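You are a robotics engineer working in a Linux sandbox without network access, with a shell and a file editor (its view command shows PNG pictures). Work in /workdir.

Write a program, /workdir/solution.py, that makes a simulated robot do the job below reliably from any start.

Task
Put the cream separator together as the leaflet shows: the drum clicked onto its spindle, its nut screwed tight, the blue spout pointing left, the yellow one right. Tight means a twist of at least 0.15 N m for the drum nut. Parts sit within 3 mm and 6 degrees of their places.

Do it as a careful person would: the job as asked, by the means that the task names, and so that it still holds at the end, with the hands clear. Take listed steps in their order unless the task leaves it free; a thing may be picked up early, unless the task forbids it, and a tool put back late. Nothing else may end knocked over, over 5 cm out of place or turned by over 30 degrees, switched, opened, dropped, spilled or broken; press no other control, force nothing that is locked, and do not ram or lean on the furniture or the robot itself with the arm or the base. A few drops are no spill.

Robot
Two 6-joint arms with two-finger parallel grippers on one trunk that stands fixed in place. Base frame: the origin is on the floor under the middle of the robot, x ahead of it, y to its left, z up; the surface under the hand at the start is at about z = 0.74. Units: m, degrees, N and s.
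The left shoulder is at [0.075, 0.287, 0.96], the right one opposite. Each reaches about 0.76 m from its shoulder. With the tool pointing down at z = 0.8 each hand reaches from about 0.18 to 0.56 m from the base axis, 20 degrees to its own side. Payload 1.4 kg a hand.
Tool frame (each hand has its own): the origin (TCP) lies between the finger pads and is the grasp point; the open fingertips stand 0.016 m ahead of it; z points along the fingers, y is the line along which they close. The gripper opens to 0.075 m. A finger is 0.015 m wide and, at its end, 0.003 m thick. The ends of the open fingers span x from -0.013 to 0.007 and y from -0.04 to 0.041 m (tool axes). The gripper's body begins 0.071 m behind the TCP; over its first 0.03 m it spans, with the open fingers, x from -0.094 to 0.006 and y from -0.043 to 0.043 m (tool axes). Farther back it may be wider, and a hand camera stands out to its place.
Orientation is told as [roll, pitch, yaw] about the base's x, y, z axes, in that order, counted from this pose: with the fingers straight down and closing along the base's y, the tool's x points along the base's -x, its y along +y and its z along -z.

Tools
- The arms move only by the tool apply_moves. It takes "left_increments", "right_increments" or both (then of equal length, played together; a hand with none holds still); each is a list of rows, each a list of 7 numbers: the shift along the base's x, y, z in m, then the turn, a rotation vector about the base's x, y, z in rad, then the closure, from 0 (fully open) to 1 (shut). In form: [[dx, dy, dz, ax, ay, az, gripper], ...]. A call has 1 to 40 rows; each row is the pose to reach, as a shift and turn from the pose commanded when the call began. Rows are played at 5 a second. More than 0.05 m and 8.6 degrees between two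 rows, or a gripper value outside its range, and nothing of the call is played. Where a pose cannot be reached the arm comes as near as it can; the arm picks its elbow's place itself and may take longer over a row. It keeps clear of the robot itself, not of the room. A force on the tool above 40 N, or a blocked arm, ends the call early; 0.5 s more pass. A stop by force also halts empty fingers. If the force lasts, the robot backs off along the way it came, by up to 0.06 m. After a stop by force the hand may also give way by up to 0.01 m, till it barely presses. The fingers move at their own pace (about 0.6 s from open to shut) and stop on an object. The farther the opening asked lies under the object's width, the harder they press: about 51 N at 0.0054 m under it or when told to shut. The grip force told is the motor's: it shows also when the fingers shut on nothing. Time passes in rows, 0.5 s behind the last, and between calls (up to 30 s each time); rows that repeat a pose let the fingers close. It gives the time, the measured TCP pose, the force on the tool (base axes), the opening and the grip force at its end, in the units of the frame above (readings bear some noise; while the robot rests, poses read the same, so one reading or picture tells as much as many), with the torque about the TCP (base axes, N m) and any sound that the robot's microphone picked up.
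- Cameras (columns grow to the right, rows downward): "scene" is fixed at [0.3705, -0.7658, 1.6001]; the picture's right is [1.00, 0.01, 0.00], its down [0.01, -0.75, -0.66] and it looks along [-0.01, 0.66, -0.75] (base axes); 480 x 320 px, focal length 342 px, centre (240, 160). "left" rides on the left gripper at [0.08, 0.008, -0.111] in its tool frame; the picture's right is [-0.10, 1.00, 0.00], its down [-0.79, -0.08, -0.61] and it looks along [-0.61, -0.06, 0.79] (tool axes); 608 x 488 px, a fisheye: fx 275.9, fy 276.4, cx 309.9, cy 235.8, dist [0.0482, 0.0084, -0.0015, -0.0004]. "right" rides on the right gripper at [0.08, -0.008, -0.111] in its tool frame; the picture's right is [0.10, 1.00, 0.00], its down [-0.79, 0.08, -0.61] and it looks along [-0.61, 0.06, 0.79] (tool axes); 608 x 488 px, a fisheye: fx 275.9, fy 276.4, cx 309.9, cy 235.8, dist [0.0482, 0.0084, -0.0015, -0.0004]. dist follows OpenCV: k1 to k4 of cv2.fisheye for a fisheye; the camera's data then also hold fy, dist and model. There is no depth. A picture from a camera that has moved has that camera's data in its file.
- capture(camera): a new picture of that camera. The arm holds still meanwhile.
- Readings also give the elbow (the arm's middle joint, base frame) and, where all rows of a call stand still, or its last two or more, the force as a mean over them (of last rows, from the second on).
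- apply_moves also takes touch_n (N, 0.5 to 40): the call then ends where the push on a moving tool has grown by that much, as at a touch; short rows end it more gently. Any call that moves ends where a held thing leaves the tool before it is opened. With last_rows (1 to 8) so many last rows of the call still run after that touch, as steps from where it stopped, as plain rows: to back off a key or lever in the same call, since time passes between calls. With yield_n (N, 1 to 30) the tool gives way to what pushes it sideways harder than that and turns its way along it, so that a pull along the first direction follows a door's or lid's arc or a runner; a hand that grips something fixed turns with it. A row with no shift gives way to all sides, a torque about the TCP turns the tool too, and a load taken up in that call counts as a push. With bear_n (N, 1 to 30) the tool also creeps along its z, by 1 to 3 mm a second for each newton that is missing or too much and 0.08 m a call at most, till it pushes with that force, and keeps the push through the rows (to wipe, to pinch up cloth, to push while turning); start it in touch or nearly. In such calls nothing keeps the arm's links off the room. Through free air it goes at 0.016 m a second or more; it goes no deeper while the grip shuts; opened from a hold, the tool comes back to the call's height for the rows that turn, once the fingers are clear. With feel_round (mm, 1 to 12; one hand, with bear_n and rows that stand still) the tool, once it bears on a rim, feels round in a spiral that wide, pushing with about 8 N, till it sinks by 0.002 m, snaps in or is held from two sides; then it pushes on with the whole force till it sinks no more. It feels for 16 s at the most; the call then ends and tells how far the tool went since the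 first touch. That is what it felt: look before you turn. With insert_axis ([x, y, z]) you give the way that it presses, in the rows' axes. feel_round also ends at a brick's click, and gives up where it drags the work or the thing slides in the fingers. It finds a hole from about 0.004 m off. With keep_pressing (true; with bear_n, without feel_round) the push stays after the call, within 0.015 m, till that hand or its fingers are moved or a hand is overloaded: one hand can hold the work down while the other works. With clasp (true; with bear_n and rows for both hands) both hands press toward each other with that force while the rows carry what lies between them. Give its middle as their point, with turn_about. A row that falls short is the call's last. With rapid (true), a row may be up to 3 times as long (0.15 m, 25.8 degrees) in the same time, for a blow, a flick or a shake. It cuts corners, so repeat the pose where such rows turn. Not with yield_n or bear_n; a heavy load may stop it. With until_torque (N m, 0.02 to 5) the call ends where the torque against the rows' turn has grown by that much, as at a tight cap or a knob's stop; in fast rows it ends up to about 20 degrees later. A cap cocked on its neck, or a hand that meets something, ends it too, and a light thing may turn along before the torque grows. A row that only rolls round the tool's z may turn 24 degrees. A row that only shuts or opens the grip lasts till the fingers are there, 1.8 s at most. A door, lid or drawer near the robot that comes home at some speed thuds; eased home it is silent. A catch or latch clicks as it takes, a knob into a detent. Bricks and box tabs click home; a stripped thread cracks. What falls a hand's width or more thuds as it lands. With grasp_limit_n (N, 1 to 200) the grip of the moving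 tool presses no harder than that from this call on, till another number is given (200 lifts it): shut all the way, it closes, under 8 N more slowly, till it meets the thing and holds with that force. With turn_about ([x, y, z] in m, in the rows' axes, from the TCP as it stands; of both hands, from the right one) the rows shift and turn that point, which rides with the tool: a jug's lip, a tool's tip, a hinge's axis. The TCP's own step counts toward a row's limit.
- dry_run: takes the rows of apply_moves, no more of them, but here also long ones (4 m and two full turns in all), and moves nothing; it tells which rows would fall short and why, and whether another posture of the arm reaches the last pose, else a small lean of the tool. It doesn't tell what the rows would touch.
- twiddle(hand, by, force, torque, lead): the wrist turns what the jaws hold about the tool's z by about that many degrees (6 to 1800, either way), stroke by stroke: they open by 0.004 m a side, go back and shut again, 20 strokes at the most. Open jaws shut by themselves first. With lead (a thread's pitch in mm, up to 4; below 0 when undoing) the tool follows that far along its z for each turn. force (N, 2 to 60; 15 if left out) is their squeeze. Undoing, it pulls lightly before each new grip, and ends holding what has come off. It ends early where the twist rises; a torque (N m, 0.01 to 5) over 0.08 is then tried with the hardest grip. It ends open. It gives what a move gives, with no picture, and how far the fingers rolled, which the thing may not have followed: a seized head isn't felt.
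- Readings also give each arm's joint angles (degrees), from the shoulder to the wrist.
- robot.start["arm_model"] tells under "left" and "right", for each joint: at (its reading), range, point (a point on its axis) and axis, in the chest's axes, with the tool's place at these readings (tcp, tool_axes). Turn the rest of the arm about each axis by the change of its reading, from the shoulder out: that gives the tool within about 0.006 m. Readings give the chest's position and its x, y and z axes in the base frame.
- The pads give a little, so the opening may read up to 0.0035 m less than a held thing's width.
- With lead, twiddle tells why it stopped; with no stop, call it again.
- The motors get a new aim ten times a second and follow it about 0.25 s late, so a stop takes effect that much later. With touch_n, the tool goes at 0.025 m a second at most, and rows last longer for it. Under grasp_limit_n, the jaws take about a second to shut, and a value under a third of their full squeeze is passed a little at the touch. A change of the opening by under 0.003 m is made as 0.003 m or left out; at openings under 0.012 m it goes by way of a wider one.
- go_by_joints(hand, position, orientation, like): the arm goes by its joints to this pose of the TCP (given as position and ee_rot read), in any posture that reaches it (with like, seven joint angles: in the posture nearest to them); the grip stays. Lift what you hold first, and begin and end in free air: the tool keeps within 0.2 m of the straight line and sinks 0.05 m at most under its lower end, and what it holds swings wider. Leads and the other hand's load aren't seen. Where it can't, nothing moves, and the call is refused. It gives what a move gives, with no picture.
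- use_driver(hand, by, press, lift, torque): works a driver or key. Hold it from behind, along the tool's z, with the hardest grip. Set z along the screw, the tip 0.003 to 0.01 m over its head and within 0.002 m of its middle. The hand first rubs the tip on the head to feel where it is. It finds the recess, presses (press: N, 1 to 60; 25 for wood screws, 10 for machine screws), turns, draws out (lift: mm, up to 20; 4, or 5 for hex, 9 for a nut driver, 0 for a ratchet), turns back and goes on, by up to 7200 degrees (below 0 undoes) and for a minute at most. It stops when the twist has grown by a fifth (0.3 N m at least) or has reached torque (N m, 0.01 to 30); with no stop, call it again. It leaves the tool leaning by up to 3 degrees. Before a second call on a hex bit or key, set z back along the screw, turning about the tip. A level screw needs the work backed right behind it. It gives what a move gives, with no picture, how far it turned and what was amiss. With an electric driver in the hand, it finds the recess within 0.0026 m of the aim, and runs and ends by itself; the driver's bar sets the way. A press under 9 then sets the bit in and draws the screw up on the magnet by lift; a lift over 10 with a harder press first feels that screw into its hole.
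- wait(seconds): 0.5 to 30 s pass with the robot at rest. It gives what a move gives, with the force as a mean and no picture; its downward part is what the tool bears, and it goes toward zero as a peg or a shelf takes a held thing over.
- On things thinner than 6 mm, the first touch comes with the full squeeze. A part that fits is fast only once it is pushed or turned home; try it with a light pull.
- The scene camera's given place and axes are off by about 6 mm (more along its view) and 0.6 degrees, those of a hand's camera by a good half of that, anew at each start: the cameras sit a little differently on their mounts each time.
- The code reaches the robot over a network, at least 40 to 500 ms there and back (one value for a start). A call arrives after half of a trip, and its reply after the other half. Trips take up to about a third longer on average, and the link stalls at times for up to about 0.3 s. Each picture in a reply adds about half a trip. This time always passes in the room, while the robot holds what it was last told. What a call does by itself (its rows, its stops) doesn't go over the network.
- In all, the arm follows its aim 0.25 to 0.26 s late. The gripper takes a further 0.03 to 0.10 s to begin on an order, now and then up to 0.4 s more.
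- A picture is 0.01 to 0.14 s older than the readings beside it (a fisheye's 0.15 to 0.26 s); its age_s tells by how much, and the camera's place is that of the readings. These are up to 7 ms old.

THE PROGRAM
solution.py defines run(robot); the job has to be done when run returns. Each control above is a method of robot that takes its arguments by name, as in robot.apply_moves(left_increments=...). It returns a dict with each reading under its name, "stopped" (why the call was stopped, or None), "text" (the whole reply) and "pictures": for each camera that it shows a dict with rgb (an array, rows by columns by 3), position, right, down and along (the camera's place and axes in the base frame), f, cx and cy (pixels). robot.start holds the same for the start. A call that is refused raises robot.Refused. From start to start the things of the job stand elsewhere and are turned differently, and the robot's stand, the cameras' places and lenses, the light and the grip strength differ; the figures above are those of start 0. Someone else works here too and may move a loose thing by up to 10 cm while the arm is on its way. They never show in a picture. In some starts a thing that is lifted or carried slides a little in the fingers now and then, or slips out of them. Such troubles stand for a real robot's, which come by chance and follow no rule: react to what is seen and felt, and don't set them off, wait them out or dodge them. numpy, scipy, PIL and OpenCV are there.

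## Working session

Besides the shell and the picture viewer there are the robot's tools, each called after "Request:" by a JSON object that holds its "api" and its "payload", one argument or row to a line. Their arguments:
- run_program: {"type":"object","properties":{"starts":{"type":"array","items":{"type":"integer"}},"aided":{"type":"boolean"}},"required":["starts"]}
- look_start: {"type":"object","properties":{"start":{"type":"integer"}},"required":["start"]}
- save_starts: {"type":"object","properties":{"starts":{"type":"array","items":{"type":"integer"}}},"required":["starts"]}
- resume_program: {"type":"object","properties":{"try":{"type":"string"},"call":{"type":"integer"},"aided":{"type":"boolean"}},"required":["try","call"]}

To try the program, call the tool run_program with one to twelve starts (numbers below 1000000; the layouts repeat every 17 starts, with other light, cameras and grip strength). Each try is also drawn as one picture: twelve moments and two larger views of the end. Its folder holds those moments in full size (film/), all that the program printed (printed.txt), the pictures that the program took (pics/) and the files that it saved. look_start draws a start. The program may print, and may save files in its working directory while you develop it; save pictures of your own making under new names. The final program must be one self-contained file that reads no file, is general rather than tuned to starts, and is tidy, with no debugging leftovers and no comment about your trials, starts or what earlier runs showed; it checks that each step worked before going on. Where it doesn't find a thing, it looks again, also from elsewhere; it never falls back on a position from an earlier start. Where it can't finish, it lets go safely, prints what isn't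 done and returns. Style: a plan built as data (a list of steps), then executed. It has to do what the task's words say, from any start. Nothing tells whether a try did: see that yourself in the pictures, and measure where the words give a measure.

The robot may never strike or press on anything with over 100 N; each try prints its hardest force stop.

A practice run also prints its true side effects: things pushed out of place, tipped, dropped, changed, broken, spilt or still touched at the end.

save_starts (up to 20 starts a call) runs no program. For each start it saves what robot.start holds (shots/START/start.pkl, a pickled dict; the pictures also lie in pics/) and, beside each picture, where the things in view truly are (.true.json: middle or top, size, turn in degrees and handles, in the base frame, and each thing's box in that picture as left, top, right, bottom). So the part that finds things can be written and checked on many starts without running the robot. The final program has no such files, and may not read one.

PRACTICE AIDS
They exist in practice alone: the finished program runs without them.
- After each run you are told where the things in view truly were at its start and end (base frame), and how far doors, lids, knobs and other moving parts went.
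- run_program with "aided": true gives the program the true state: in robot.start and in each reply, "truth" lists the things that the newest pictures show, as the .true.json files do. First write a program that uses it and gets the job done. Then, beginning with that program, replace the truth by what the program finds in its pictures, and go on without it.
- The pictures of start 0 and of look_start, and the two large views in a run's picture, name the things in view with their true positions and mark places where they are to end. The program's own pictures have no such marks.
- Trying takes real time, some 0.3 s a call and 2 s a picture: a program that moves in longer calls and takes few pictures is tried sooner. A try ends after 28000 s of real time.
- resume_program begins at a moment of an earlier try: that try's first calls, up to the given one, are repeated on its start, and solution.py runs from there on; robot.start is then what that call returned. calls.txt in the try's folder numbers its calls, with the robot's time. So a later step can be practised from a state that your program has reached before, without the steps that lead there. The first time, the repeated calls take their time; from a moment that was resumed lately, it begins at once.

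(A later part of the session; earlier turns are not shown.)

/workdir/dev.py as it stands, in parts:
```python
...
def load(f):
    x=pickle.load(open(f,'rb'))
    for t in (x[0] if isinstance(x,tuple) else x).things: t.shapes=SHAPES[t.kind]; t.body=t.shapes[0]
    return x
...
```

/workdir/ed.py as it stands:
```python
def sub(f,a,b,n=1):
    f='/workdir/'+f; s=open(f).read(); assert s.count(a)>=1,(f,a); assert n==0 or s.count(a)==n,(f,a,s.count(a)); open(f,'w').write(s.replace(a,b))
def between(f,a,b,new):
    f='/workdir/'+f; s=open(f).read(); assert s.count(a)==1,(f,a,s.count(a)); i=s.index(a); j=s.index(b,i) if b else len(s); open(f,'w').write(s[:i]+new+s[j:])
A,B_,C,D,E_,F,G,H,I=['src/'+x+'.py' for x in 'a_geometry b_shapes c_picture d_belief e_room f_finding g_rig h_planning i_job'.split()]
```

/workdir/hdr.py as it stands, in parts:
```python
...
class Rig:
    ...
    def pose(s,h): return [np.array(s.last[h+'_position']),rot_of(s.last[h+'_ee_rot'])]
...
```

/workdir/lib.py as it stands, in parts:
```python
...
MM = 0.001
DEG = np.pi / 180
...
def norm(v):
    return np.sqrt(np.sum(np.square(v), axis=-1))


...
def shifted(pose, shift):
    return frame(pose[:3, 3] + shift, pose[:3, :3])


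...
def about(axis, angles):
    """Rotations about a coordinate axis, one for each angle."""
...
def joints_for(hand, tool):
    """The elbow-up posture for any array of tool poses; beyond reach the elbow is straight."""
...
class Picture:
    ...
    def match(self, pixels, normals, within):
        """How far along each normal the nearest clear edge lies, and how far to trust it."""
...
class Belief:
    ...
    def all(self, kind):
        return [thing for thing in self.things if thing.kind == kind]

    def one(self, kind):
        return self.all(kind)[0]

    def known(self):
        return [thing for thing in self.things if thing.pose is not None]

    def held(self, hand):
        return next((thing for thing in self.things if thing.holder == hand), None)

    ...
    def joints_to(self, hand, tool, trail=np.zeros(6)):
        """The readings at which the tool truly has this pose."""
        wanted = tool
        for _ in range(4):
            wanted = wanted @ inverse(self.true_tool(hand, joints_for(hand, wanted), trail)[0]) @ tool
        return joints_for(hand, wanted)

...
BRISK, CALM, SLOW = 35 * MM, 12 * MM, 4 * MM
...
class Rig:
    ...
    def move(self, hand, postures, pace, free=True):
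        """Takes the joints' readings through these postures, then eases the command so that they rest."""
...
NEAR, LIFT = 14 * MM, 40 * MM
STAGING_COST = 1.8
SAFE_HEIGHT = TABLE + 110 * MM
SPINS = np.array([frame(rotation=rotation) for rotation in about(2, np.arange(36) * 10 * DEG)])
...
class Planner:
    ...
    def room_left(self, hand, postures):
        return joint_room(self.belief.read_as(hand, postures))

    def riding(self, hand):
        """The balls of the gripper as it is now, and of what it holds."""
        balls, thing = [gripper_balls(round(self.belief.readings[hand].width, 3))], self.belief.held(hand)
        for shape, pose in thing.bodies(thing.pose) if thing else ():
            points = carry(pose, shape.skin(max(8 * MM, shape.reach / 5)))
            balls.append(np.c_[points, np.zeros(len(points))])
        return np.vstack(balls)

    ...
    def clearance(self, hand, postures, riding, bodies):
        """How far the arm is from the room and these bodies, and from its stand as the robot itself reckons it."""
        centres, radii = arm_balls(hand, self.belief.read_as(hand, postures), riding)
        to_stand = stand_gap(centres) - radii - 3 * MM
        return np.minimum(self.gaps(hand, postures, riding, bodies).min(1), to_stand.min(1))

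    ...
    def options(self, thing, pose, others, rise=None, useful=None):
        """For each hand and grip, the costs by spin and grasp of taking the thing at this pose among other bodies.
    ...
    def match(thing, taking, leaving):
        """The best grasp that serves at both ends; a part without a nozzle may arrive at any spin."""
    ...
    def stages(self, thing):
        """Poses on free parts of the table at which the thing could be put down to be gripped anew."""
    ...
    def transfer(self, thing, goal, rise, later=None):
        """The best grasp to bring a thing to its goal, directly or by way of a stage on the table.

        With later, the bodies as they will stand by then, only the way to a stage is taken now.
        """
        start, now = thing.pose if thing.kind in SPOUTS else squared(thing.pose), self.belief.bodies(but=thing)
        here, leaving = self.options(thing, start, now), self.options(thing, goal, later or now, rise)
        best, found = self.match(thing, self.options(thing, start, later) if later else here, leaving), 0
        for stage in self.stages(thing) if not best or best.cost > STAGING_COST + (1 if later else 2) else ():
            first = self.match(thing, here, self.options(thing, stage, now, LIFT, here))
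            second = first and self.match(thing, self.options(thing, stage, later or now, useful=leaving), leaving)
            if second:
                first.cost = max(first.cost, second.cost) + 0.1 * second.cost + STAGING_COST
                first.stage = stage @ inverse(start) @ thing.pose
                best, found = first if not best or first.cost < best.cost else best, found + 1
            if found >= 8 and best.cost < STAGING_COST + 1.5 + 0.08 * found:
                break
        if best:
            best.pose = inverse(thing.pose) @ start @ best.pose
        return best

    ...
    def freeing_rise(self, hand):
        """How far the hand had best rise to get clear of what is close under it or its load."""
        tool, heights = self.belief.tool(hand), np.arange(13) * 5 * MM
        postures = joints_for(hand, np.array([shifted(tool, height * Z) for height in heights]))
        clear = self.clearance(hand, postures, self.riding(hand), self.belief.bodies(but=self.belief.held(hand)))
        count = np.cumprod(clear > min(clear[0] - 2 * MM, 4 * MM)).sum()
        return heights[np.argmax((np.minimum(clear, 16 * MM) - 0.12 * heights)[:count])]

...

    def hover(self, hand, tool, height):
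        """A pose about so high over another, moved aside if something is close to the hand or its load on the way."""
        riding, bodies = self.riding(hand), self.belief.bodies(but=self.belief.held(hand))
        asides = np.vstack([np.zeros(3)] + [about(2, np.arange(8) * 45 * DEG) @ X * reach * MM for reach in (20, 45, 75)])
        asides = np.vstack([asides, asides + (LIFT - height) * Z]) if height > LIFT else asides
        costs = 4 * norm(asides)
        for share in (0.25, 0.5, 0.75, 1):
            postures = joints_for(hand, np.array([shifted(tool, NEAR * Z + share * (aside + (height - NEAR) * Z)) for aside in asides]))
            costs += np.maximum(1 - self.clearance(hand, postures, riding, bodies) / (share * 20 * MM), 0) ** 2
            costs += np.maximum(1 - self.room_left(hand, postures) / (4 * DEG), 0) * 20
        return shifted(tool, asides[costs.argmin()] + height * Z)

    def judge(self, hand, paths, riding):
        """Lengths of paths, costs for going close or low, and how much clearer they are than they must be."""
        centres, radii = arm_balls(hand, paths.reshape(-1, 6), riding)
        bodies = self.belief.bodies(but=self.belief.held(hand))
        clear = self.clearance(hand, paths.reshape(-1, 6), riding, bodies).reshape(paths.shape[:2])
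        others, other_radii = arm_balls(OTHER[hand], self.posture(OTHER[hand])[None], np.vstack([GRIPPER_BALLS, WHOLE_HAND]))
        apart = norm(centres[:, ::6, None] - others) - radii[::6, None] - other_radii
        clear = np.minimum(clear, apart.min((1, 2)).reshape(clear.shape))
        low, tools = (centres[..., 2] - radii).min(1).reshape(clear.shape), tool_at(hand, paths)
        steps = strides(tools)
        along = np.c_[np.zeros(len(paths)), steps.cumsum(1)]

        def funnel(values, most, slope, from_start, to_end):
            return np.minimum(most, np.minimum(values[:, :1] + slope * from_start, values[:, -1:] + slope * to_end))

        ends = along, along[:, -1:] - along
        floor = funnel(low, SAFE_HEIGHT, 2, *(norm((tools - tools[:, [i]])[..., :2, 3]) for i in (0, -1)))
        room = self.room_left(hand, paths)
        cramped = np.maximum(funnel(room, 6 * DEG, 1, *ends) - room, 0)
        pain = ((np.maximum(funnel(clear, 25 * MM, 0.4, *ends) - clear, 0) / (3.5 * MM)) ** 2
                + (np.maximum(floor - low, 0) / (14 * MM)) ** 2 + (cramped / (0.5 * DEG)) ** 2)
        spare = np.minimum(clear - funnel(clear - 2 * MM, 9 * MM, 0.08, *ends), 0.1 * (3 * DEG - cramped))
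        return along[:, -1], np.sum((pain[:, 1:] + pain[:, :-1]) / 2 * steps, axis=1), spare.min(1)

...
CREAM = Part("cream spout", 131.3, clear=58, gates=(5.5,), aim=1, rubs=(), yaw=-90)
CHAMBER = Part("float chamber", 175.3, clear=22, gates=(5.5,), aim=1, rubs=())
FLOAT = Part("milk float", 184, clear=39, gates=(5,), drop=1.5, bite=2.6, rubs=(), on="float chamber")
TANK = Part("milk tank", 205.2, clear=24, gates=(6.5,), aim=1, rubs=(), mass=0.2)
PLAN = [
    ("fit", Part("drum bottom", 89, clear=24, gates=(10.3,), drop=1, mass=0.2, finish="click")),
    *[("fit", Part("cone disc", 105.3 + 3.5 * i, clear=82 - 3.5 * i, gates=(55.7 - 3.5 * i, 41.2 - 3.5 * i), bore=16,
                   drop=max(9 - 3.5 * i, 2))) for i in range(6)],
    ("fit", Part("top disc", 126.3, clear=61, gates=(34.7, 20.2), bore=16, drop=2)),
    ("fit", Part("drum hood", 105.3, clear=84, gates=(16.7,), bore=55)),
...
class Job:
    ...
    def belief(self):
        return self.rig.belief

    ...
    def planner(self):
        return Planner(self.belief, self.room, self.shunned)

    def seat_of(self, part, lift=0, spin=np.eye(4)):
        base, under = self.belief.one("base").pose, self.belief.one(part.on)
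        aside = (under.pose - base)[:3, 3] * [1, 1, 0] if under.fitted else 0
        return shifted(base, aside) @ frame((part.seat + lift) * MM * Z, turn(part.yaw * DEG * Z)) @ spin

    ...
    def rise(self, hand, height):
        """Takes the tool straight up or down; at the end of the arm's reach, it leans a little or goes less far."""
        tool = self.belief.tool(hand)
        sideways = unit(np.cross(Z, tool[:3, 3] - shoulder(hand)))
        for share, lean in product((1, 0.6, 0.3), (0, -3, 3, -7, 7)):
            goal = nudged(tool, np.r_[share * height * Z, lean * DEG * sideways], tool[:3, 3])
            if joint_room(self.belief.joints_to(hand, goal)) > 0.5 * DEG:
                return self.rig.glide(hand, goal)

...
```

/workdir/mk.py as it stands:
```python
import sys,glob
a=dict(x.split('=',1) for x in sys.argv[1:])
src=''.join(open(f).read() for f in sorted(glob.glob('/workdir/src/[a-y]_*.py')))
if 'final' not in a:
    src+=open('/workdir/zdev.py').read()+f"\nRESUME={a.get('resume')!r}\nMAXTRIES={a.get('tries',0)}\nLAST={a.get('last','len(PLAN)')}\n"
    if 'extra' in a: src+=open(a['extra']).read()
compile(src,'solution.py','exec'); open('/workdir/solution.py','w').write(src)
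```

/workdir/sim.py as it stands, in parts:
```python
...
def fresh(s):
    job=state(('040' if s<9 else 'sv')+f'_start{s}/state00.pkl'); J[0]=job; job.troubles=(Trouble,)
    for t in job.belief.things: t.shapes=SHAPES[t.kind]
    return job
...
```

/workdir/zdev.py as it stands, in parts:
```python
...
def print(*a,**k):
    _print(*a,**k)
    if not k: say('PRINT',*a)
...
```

```bash
cd /workdir; export OMP_NUM_THREADS=1 OPENBLAS_NUM_THREADS=1; cat > e9.py <<'E'
from ed import *
between(H,'    def hover(','    def judge(','''    def clearance_at(self, hand, tool, shifts):
        """The postures of a hand at these shifts from a tool pose, and how clear it is there with its load."""
        postures = joints_for(hand, np.array([shifted(tool, shift) for shift in shifts]))
        bodies = self.belief.bodies(but=self.belief.held(hand))
        return postures, self.clearance(hand, postures, self.riding(hand), bodies)

    def hover(self, hand, tool, height, low=NEAR):
        """A pose about so high over another; aside or lower if something is close on the way up from low."""
        asides = np.vstack([np.zeros(3)] + [about(2, np.arange(8) * 45 * DEG) @ X * reach for reach in (0.02, 0.045, 0.075)])
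        ends = np.vstack([asides + height * Z, asides + (LIFT if height > LIFT else height / 2) * Z])
        costs = 4 * norm(ends - height * Z)
        for share in (0.25, 0.5, 0.75, 1):
            postures, clear = self.clearance_at(hand, tool, (1 - share) * low * Z + share * ends)
            costs += np.maximum(1 - clear / (share * 20 * MM), 0) ** 2 + np.maximum(2 - clear / MM, 0)
            costs += np.maximum(1 - self.room_left(hand, postures) / (4 * DEG), 0) * 20
        return shifted(tool, ends[costs.argmin()])

    def way_up(self, hand):
        """Two poses that lift a load off the table: straight up as far as there is headroom, then into the clear."""
        tool, lows = self.belief.tool(hand), np.array([NEAR, 9 * MM, 5 * MM])
        low = lows[np.minimum(self.clearance_at(hand, tool, lows[:, None] * Z)[1], 4 * MM).argmax()]
        return shifted(tool, low * Z), self.hover(hand, tool, LIFT, low)

''')
sub(H,'''        tool, heights = self.belief.tool(hand), np.arange(13) * 5 * MM
        postures = joints_for(hand, np.array([shifted(tool, height * Z) for height in heights]))
        clear = self.clearance(hand, postures, self.riding(hand), self.belief.bodies(but=self.belief.held(hand)))
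''','''        heights = np.arange(13) * 5 * MM
        _, clear = self.clearance_at(hand, self.belief.tool(hand), heights[:, None] * Z)
''')
sub(I,'''            tool = self.belief.tool(hand)
            ways = shifted(tool, NEAR * Z), self.planner.hover(hand, tool, LIFT)
            self.rig.move(hand, [self.belief.joints_to(hand, way) for way in ways], CALM)
''','''            self.rig.move(hand, [self.belief.joints_to(hand, way) for way in self.planner.way_up(hand)], CALM)
''')
E
python3 e9.py; python3 -c "import dev"; (python3 t50.py 2 7 > v/o1.txt 2>&1 & python3 t50.py 9 10 > v/o2.txt 2>&1; wait); cat v/o1.txt v/o2.txt | cut -c1-330
```

```text
glide/rise milk float vs stand 1.4 step 12/13 ball 422/333/498 [ 0.17 -0.01  0.81]
glide/rise milk float vs stand 1.3 step 4/17 ball 401/333/498 [ 0.17 -0.01  0.81]
go/travel milk float vs stand 0.7 step 2/254 ball 401/333/498 [ 0.16 -0.    0.86]
2 bott:r0.5 disc:r0.6 disc:r0.3 disc:r0.6 disc:r0.1 disc:r0.1 disc:r0.1 top:r0.1 hood:r0.1 nut:r0.3 skim:l0.2 crea:l0.4 skim:l0.2[-8 mv/glide] crea:l0.1[-8 mv/glide] cham:l0.6 floa:l3.2,!milk float: the left arm finds no clear way,HELD1mv,HELD1mv,HELD1mv(13s) tank:l0.8 stop:r0.5 skim:l0.5[-9 mv/glide] crea:r0.6[-8 mv/glide]
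glide/rise None vs float chamber [0.36 0.08 0.92] 0.0 step 0/13 ball 105/333/333 [0.4  0.1  0.95] start 4.749745128457272e-11
7 bott:r3.8,HELD1mv,l0.3 disc:r1.0 disc:r1.0 disc:r1.1 disc:r0.3 disc:r0.4 disc:r0.4 top:r0.2 hood:r0.0 nut:r0.3 skim:l0.4 crea:l0.6 skim:l0.1[-9 mv/glide] crea:l0.1[-8 mv/glide] cham:l0.6 floa:l1.8[-1 mv/pass_gate] tank:l0.8 stop:r0.6 skim:l0.6[-9 mv/glide] crea:r0.3[-8 mv/glide]
glide/rise None vs drum bottom [ 0.37 -0.52  0.78] -1.0 step 5/13 ball 48/333/333 [ 0.36 -0.5   0.77] start 0.0035000001080334187
9 bott:r5.0S,r2.9,l0.4(15s) disc:r0.8 disc:r0.2 disc:r0.8 disc:r0.7 disc:r0.2 disc:r0.2 top:r0.2 hood:l0.6 nut:r0.3 floa:r4.1S skim:l1.0,HELD2mv crea:l0.5 skim:l0.1[-9 mv/glide] crea:r0.1[-9 mv/glide] cham:l0.6 floa:r1.6[-2 mv/pass_gate] tank:l0.8 stop:r0.5 skim:l0.8[-8 mv/glide] crea:r0.6[-8 mv/glide]
glide/rise None vs drum bottom [ 0.48 -0.22  0.78] -2.3 step 6/13 ball 48/333/333 [ 0.47 -0.19  0.79] start 0.002699999837204814
10 bott:l5.0S,r3.0,l0.3[-2 mv/glide](15s) disc:r0.6 disc:r0.9 disc:r0.2 disc:r0.8 disc:r0.2 disc:r0.3 top:r0.1 hood:l0.2 nut:r0.4 skim:l0.4 crea:l0.4 skim:l0.1[-9 mv/glide] crea:r0.0[-7 mv/glide] cham:l0.6 floa:l0.8[-1 mv/pass_gate] tank:l0.9 stop:r0.5 skim:l1.2[-8 mv/glide] crea:r0.6[-8 mv/glide]
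```

```bash
cd /workdir; export OMP_NUM_THREADS=1 OPENBLAS_NUM_THREADS=1; cat > t51.py <<'E'
from sim import *
for s in map(int,sys.argv[1:]):
    job=fresh(s); B=job.belief
    for a,part in PLAN[:10]:
        t=[x for x in B.all(part.kind) if not x.fitted][0]; t.pose=job.seat_of(part); t.fitted=True
    out=[]
    for part in (FLOAT,CREAM,CHAMBER,TANK):
        thing=B.one(part.kind); P=job.planner
        seats = {step.kind: job.seat_of(step) for action, step in PLAN[:PLAN.index(("fit", part))] if action == "fit"}
        later = [body for other in B.known() if other is not thing for body in other.bodies(other.pose if other.fitted else seats.get(other.kind, other.pose))]
        leaving=P.options(thing,job.seat_of(part,part.drop),later,(part.clear-part.drop)*MM)
        l=P.match(thing,P.options(thing,thing.pose,later),leaving); here=P.options(thing,thing.pose,B.bodies(but=thing))
        zero={k:np.zeros_like(v) for k,v in here.items()}
        n=P.match(thing,here,zero); l0=P.match(thing,P.options(thing,thing.pose,later),zero)
        if not l or l.cost>1.6: out.append(f"{part.kind} {thing.pose[:2,3]} later {l and round(l.cost,1)} (take {l0 and round(l0.cost,1)}) now {n and round(n.cost,1)}")
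    print(s,out)
E
(python3 t51.py 0 1 2 3 4 5 6 7 8 > v/o1.txt 2>&1 & python3 t51.py 9 10 11 12 13 14 15 16 > v/o2.txt 2>&1; wait); cat v/o1.txt v/o2.txt | cut -c1-330
```

```text
0 ['milk float [0.52 0.07] later 1.7 (take 0.9) now 0.6']
1 []
2 ['milk float [ 0.19 -0.  ] later 3.2 (take 2.3) now 2.3']
3 []
4 ['milk float [0.51 0.06] later 2.1 (take 0.6) now 0.5']
5 []
6 ['milk float [0.3  0.04] later 2.6 (take 1.6) now 0.4']
7 ['milk float [0.23 0.14] later 1.8 (take 0.7) now 0.3']
8 []
9 ['milk float [ 0.22 -0.02] later None (take 1.9) now 1.9']
10 []
11 []
12 ['milk float [ 0.42 -0.01] later 2.4 (take 1.2) now 0.1']
13 []
14 []
15 ['milk tank [0.74 0.26] later 1.8 (take 1.1) now 1.1']
16 []
```

```bash
cd /workdir; export OMP_NUM_THREADS=1 OPENBLAS_NUM_THREADS=1; cat > e10.py <<'E'
from ed import *
sub(H,'STAGING_COST = 1.8\n','')
sub(H,'''        for stage in self.stages(thing) if not best or best.cost > STAGING_COST + (1 if later else 2) else ():
''','''        detour = 0.3 if later else 1.8
        for stage in self.stages(thing) if not best or best.cost > detour + 2 else ():
''')
sub(H,'second.cost + STAGING_COST','second.cost + detour')
sub(H,'best.cost < STAGING_COST + 1.5','best.cost < detour + 1.5')
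E
python3 e10.py; python3 -c "import dev"; (python3 t50.py 2 6 > v/o1.txt 2>&1 & python3 t50.py 12 9 > v/o2.txt 2>&1; wait); cat v/o1.txt v/o2.txt | sed 's/\[-[0-9] mv.glide\]//g' | cut -c1-330
```

```text
2 bott:r0.5 disc:r0.6 disc:r0.3 disc:r0.6 disc:r0.1 disc:r0.1 disc:r0.1 top:r0.1 hood:r0.1 nut:r0.3 floa:l2.6S(10s) skim:l0.2 crea:l0.4 skim:l0.1 crea:r0.0 cham:l0.6 floa:l0.5 tank:l0.8 stop:r0.5 skim:l0.5 crea:r0.6
lift/put_aside milk float vs base [0.4  0.03 0.74] 0.1 step 0/14 ball 390/333/498 [0.32 0.04 0.74] start 6.150841363705695e-05
6 bott:l0.5 disc:r0.3 disc:r0.5 disc:r0.5 disc:r0.2 disc:r0.2 disc:r0.2 top:r0.2 hood:l0.2 nut:l0.4 floa:l0.9S(11s) skim:l0.3 crea:l1.2 skim:l0.1 crea:r0.1 cham:l0.6 floa:l0.5[-1 mv/pass_gate] tank:l1.2 stop:r0.5 skim:l0.6 crea:r0.5
12 bott:l3.9,l0.3(9s) disc:r1.2 disc:r1.4 disc:r0.3 disc:r0.4 disc:r1.0 disc:r0.4 top:r0.2 hood:l0.2 nut:r0.4 floa:l0.8S(13s) skim:l0.2 crea:l0.4 skim:l0.2 crea:r0.0 cham:l0.6 floa:l0.4 tank:l0.8 stop:r0.6 skim:l0.4 crea:r0.3
glide/rise None vs drum bottom [ 0.37 -0.52  0.78] -1.0 step 5/13 ball 48/333/333 [ 0.36 -0.5   0.77] start 0.0035000001080334187
9 bott:r5.0S,r2.9,l0.4(15s) disc:r0.8 disc:r0.2 disc:r0.8 disc:r0.7 disc:r0.2 disc:r0.2 top:r0.2 hood:l0.6 nut:r0.3 floa:r2.6S skim:l1.0,HELD2mv crea:l0.5 skim:l0.1 crea:r0.1 cham:l0.6 floa:r1.6[-2 mv/pass_gate] tank:l0.8 stop:r0.5 skim:l0.5 crea:r0.5
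```

```bash
cd /workdir; python3 mk.py
```

```text
(no output)
```

Request:
{"api": "run_program", "payload": {
  "starts": [43,46,47,35,37,39,40,45],
  "aided": true
}}

```text
start 43: the program ran to its end; ended at 1402 s after 649 calls; force stops 0; side effects: none; picture: runs/054_start43/film.png
truly, at the start (base frame, m): cone disc middle [0.232, -0.249, 0.771], turned -91.0 degrees; cone disc middle [0.23, -0.337, 0.771], turned -91.0 degrees; cone disc middle [0.229, -0.425, 0.771], turned -91.0 degrees; cone disc middle [0.32, -0.25, 0.771], turned -91.0 degrees; cone disc middle [0.318, -0.338, 0.771], turned -91.0 degrees; cone disc middle [0.317, -0.426, 0.771], turned -91.0 degrees; top disc middle [0.408, -0.251, 0.777], turned -91.0 degrees; drum hood middle [0.232, 0.106, 0.769], turned -84.0 degrees; skim spout middle [0.214, 0.256, 0.765], turned 87.0 degrees; cream spout middle [0.39, 0.235, 0.765], turned 74.0 degrees; float chamber middle [0.345, 0.485, 0.758], turned -22.0 degrees; milk float middle [0.218, -0.013, 0.748], turned -11.0 degrees; milk tank middle [0.6, 0.298, 0.79], turned 23.0 degrees; tank stopper middle [0.405, -0.427, 0.813], turned -91.0 degrees; drum bottom middle [0.295, -0.143, 0.762], turned -155.0 degrees; drum nut middle [0.496, -0.214, 0.746], turned 154.0 degrees
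truly, at the end (base frame, m): skim spout middle [0.355, 0.019, 0.852], turned 90.0 degrees; cream spout middle [0.355, -0.058, 0.896], turned -91.0 degrees; float chamber middle [0.356, -0.02, 0.933], turned -84.0 degrees; milk tank middle [0.356, -0.02, 0.995], turned -27.0 degrees; tank stopper middle [0.356, -0.02, 1.015], turned -31.0 degrees; drying board middle [0.318, -0.338, 0.762], turned -91.0 degrees
drum bottom: the drum bottom is not where it was
cream spout: the cream spout is not where it was

start 46: the program ran to its end; ended at 1501 s after 620 calls; force stops 0; side effects: none; picture: runs/054_start46/film.png
truly, at the start (base frame, m): cone disc middle [0.206, -0.158, 0.771], turned -92.0 degrees; cone disc middle [0.203, -0.246, 0.771], turned -92.0 degrees; cone disc middle [0.2, -0.334, 0.771], turned -92.0 degrees; cone disc middle [0.294, -0.161, 0.771], turned -92.0 degrees; cone disc middle [0.291, -0.249, 0.771], turned -92.0 degrees; cone disc middle [0.288, -0.337, 0.771], turned -92.0 degrees; top disc middle [0.382, -0.164, 0.777], turned -92.0 degrees; drum hood middle [0.576, 0.139, 0.769], turned 73.0 degrees; skim spout middle [0.238, 0.39, 0.765], turned 97.0 degrees; cream spout middle [0.418, 0.237, 0.765], turned 86.0 degrees; float chamber middle [0.314, 0.601, 0.758], turned -83.0 degrees; milk float middle [0.422, -0.007, 0.748], turned 75.0 degrees; milk tank middle [0.624, 0.337, 0.79], turned 49.0 degrees; tank stopper middle [0.376, -0.34, 0.813], turned -92.0 degrees; drum bottom middle [0.236, 0.104, 0.762], turned 123.0 degrees; drum nut middle [0.427, -0.347, 0.753], turned 88.0 degrees
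truly, at the end (base frame, m): skim spout middle [0.353, 0.119, 0.852], turned 90.0 degrees; cream spout middle [0.355, 0.041, 0.896], turned -89.0 degrees; float chamber middle [0.353, 0.081, 0.933], turned -165.0 degrees; milk tank middle [0.353, 0.08, 0.995], turned 8.0 degrees; tank stopper middle [0.353, 0.08, 1.015], turned -13.0 degrees; drying board middle [0.291, -0.249, 0.762], turned -92.0 degrees
drum bottom: the drum bottom is not where it was

start 47: the program ran to its end; ended at 1183 s after 574 calls; force stops 0; side effects: none; picture: runs/054_start47/film.png
truly, at the start (base frame, m): cone disc middle [0.331, -0.146, 0.771], turned -76.0 degrees; cone disc middle [0.352, -0.231, 0.771], turned -76.0 degrees; cone disc middle [0.373, -0.317, 0.771], turned -76.0 degrees; cone disc middle [0.416, -0.125, 0.771], turned -76.0 degrees; cone disc middle [0.437, -0.21, 0.771], turned -76.0 degrees; cone disc middle [0.459, -0.295, 0.771], turned -76.0 degrees; top disc middle [0.501, -0.103, 0.777], turned -76.0 degrees; drum hood middle [0.313, 0.237, 0.769], turned -139.0 degrees; skim spout middle [0.297, 0.425, 0.765], turned 73.0 degrees; cream spout middle [0.49, 0.374, 0.765], turned 96.0 degrees; float chamber middle [0.689, 0.376, 0.758], turned 30.0 degrees; milk float middle [0.276, 0.134, 0.748], turned -118.0 degrees; milk tank middle [0.687, 0.166, 0.79], turned -103.0 degrees; tank stopper middle [0.544, -0.274, 0.813], turned -76.0 degrees; drum bottom middle [0.26, 0.027, 0.784], turned -115.0 degrees; drum nut middle [0.42, 0.04, 0.751], turned -43.0 degrees
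truly, at the end (base frame, m): skim spout middle [0.405, 0.169, 0.852], turned 90.0 degrees; cream spout middle [0.405, 0.09, 0.896], turned -90.0 degrees; float chamber middle [0.404, 0.128, 0.933], turned 12.0 degrees; milk tank middle [0.403, 0.127, 0.995], turned -104.0 degrees; tank stopper middle [0.403, 0.127, 1.015], turned -25.0 degrees
skim spout: the skim spout is not where it was

start 35: the program ran to its end; ended at 1299 s after 642 calls; force stops 0; side effects: none; picture: runs/054_start35/film.png
truly, at the start (base frame, m): cone disc middle [0.374, -0.136, 0.771], turned -92.0 degrees; cone disc middle [0.371, -0.224, 0.771], turned -92.0 degrees; cone disc middle [0.368, -0.312, 0.771], turned -92.0 degrees; cone disc middle [0.462, -0.139, 0.771], turned -92.0 degrees; cone disc middle [0.459, -0.227, 0.771], turned -92.0 degrees; cone disc middle [0.456, -0.315, 0.771], turned -92.0 degrees; top disc middle [0.55, -0.142, 0.777], turned -92.0 degrees; drum hood middle [0.33, 0.14, 0.769], turned -90.0 degrees; skim spout middle [0.335, 0.297, 0.765], turned 90.0 degrees; cream spout middle [0.48, 0.289, 0.765], turned 90.0 degrees; float chamber middle [0.481, 0.475, 0.758], turned -89.0 degrees; milk float middle [0.347, 0.063, 0.748], turned 90.0 degrees; milk tank middle [0.668, 0.198, 0.79], turned -32.0 degrees; tank stopper middle [0.544, -0.318, 0.813], turned -92.0 degrees; drum bottom middle [0.331, -0.028, 0.784], turned -92.0 degrees; drum nut middle [0.575, 0.003, 0.746], turned -129.0 degrees
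truly, at the end (base frame, m): skim spout middle [0.454, 0.119, 0.852], turned 90.0 degrees; cream spout middle [0.456, 0.041, 0.896], turned -89.0 degrees; float chamber middle [0.455, 0.08, 0.933], turned -140.0 degrees; milk tank middle [0.454, 0.08, 0.995], turned -80.0 degrees; tank stopper middle [0.453, 0.08, 1.015], turned -50.0 degrees

start 37: the program ran to its end; ended at 1589 s after 631 calls; force stops 0; side effects: none; picture: runs/054_start37/film.png
truly, at the start (base frame, m): cone disc middle [0.287, -0.182, 0.771], turned -90.0 degrees; cone disc middle [0.287, -0.27, 0.771], turned -90.0 degrees; cone disc middle [0.287, -0.358, 0.771], turned -90.0 degrees; cone disc middle [0.375, -0.182, 0.771], turned -90.0 degrees; cone disc middle [0.375, -0.27, 0.771], turned -90.0 degrees; cone disc middle [0.375, -0.358, 0.771], turned -90.0 degrees; top disc middle [0.463, -0.182, 0.777], turned -90.0 degrees; drum hood middle [0.626, 0.1, 0.769], turned 57.0 degrees; skim spout middle [0.269, 0.261, 0.765], turned 85.0 degrees; cream spout middle [0.455, 0.169, 0.765], turned -83.0 degrees; float chamber middle [0.321, 0.521, 0.758], turned -83.0 degrees; milk float middle [0.272, 0.07, 0.748], turned -168.0 degrees; milk tank middle [0.586, 0.412, 0.79], turned 75.0 degrees; tank stopper middle [0.463, -0.358, 0.813], turned -90.0 degrees; drum bottom middle [0.467, -0.1, 0.762], turned -57.0 degrees; drum nut middle [0.551, -0.268, 0.746], turned -148.0 degrees
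truly, at the end (base frame, m): skim spout middle [0.403, 0.069, 0.852], turned 93.0 degrees; cream spout middle [0.405, -0.008, 0.896], turned -89.0 degrees; float chamber middle [0.404, 0.03, 0.933], turned -150.0 degrees; milk tank middle [0.403, 0.03, 0.995], turned 28.0 degrees; tank stopper middle [0.403, 0.03, 1.015], turned -38.0 degrees; drying board middle [0.375, -0.27, 0.762], turned -90.0 degrees
float chamber: the float chamber is not where it was

start 39: the program ran to its end; ended at 1189 s after 558 calls; force stops 0; side effects: none; picture: runs/054_start39/film.png
truly, at the start (base frame, m): cone disc middle [0.298, -0.256, 0.771], turned -93.0 degrees; cone disc middle [0.293, -0.343, 0.771], turned -93.0 degrees; cone disc middle [0.289, -0.431, 0.771], turned -93.0 degrees; cone disc middle [0.386, -0.26, 0.771], turned -93.0 degrees; cone disc middle [0.381, -0.348, 0.771], turned -93.0 degrees; cone disc middle [0.377, -0.436, 0.771], turned -93.0 degrees; top disc middle [0.473, -0.264, 0.777], turned -93.0 degrees; drum hood middle [0.492, -0.129, 0.769], turned -165.0 degrees; skim spout middle [0.286, 0.24, 0.765], turned 78.0 degrees; cream spout middle [0.461, 0.233, 0.765], turned 104.0 degrees; float chamber middle [0.379, 0.463, 0.758], turned -166.0 degrees; milk float middle [0.293, -0.122, 0.748], turned -49.0 degrees; milk tank middle [0.671, 0.135, 0.79], turned 154.0 degrees; tank stopper middle [0.465, -0.44, 0.813], turned -93.0 degrees; drum bottom middle [0.319, 0.073, 0.762], turned 2.0 degrees; drum nut middle [0.403, -0.147, 0.746], turned 95.0 degrees
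truly, at the end (base frame, m): skim spout middle [0.405, 0.018, 0.852], turned 90.0 degrees; cream spout middle [0.406, -0.059, 0.896], turned -90.0 degrees; float chamber middle [0.405, -0.02, 0.933], turned 123.0 degrees; milk tank middle [0.405, -0.02, 0.995], turned 115.0 degrees; tank stopper middle [0.405, -0.02, 1.015], turned -33.0 degrees; drying board middle [0.381, -0.348, 0.762], turned -93.0 degrees

start 40: the program ran to its end; ended at 1242 s after 587 calls; force stops 0; side effects: none; picture: runs/054_start40/film.png
truly, at the start (base frame, m): cone disc middle [0.328, -0.198, 0.771], turned -100.0 degrees; cone disc middle [0.313, -0.285, 0.771], turned -100.0 degrees; cone disc middle [0.297, -0.371, 0.771], turned -100.0 degrees; cone disc middle [0.414, -0.213, 0.771], turned -100.0 degrees; cone disc middle [0.399, -0.3, 0.771], turned -100.0 degrees; cone disc middle [0.384, -0.387, 0.771], turned -100.0 degrees; top disc middle [0.501, -0.229, 0.777], turned -100.0 degrees; drum hood middle [0.266, 0.139, 0.769], turned -64.0 degrees; skim spout middle [0.283, 0.427, 0.765], turned 80.0 degrees; cream spout middle [0.464, 0.209, 0.765], turned 105.0 degrees; float chamber middle [0.566, 0.42, 0.758], turned -70.0 degrees; milk float middle [0.304, 0.041, 0.748], turned 17.0 degrees; milk tank middle [0.662, 0.092, 0.79], turned -86.0 degrees; tank stopper middle [0.471, -0.402, 0.813], turned -100.0 degrees; drum bottom middle [0.321, -0.077, 0.784], turned -71.0 degrees; drum nut middle [0.527, 0.053, 0.746], turned -11.0 degrees
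truly, at the end (base frame, m): skim spout middle [0.405, 0.069, 0.852], turned 90.0 degrees; cream spout middle [0.406, -0.009, 0.896], turned -89.0 degrees; float chamber middle [0.406, 0.031, 0.933], turned -110.0 degrees; milk tank middle [0.406, 0.031, 0.995], turned -124.0 degrees; tank stopper middle [0.406, 0.032, 1.015], turned -48.0 degrees; drying board middle [0.399, -0.3, 0.762], turned -100.0 degrees
drum hood: the drum hood is not where it was

start 45: the program ran to its end; ended at 1021 s after 466 calls; force stops 0; side effects: none; picture: runs/054_start45/film.png
truly, at the start (base frame, m): cone disc middle [0.308, -0.242, 0.771], turned -90.0 degrees; cone disc middle [0.308, -0.33, 0.771], turned -90.0 degrees; cone disc middle [0.309, -0.418, 0.771], turned -90.0 degrees; cone disc middle [0.396, -0.241, 0.771], turned -90.0 degrees; cone disc middle [0.396, -0.329, 0.771], turned -90.0 degrees; cone disc middle [0.397, -0.417, 0.771], turned -90.0 degrees; top disc middle [0.484, -0.24, 0.777], turned -90.0 degrees; drum hood middle [0.495, -0.026, 0.769], turned 108.0 degrees; skim spout middle [0.23, 0.251, 0.765], turned 97.0 degrees; cream spout middle [0.381, 0.193, 0.765], turned 98.0 degrees; float chamber middle [0.301, 0.481, 0.758], turned 27.0 degrees; milk float middle [0.234, 0.029, 0.748], turned -92.0 degrees; milk tank middle [0.622, 0.231, 0.79], turned 123.0 degrees; tank stopper middle [0.485, -0.416, 0.813], turned -90.0 degrees; drum bottom middle [0.263, -0.075, 0.762], turned 70.0 degrees; drum nut middle [0.449, -0.132, 0.746], turned -136.0 degrees
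truly, at the end (base frame, m): cone disc middle [0.354, -0.02, 0.856], turned -59.0 degrees; cone disc middle [0.355, -0.02, 0.867], turned -30.0 degrees; cone disc middle [0.354, -0.02, 0.86], turned -30.0 degrees; cone disc middle [0.355, -0.02, 0.863], turned -59.0 degrees; cone disc middle [0.355, -0.02, 0.87], turned -50.0 degrees; cone disc middle [0.355, -0.02, 0.874], turned 29.0 degrees; top disc middle [0.355, -0.02, 0.883], turned -50.0 degrees; drum hood middle [0.355, -0.02, 0.874], turned 108.0 degrees; skim spout middle [0.23, 0.251, 0.765], turned 97.0 degrees; cream spout middle [0.381, 0.193, 0.765], turned 98.0 degrees; float chamber middle [0.301, 0.481, 0.758], turned 27.0 degrees; milk float middle [0.234, 0.029, 0.748], turned -92.0 degrees; milk tank middle [0.622, 0.231, 0.79], turned 123.0 degrees; tank stopper middle [0.485, -0.416, 0.813], turned -90.0 degrees; drum bottom middle [0.355, -0.02, 0.873], turned 77.0 degrees; drum nut middle [0.355, -0.02, 0.91], turned -152.0 degrees
drum nut: the right arm was stopped: out of reach
drum nut: the right arm was stopped: out of reach
drum nut: the right arm was stopped: out of reach
drum nut: the right arm was stopped: out of reach
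drum nut: the right arm was stopped: out of reach
drum nut: the right arm was stopped: out of reach
drum nut: the right arm was stopped: out of reach
drum nut: the right arm was stopped: out of reach
TROUBLE the drum nut failed 8 times
```

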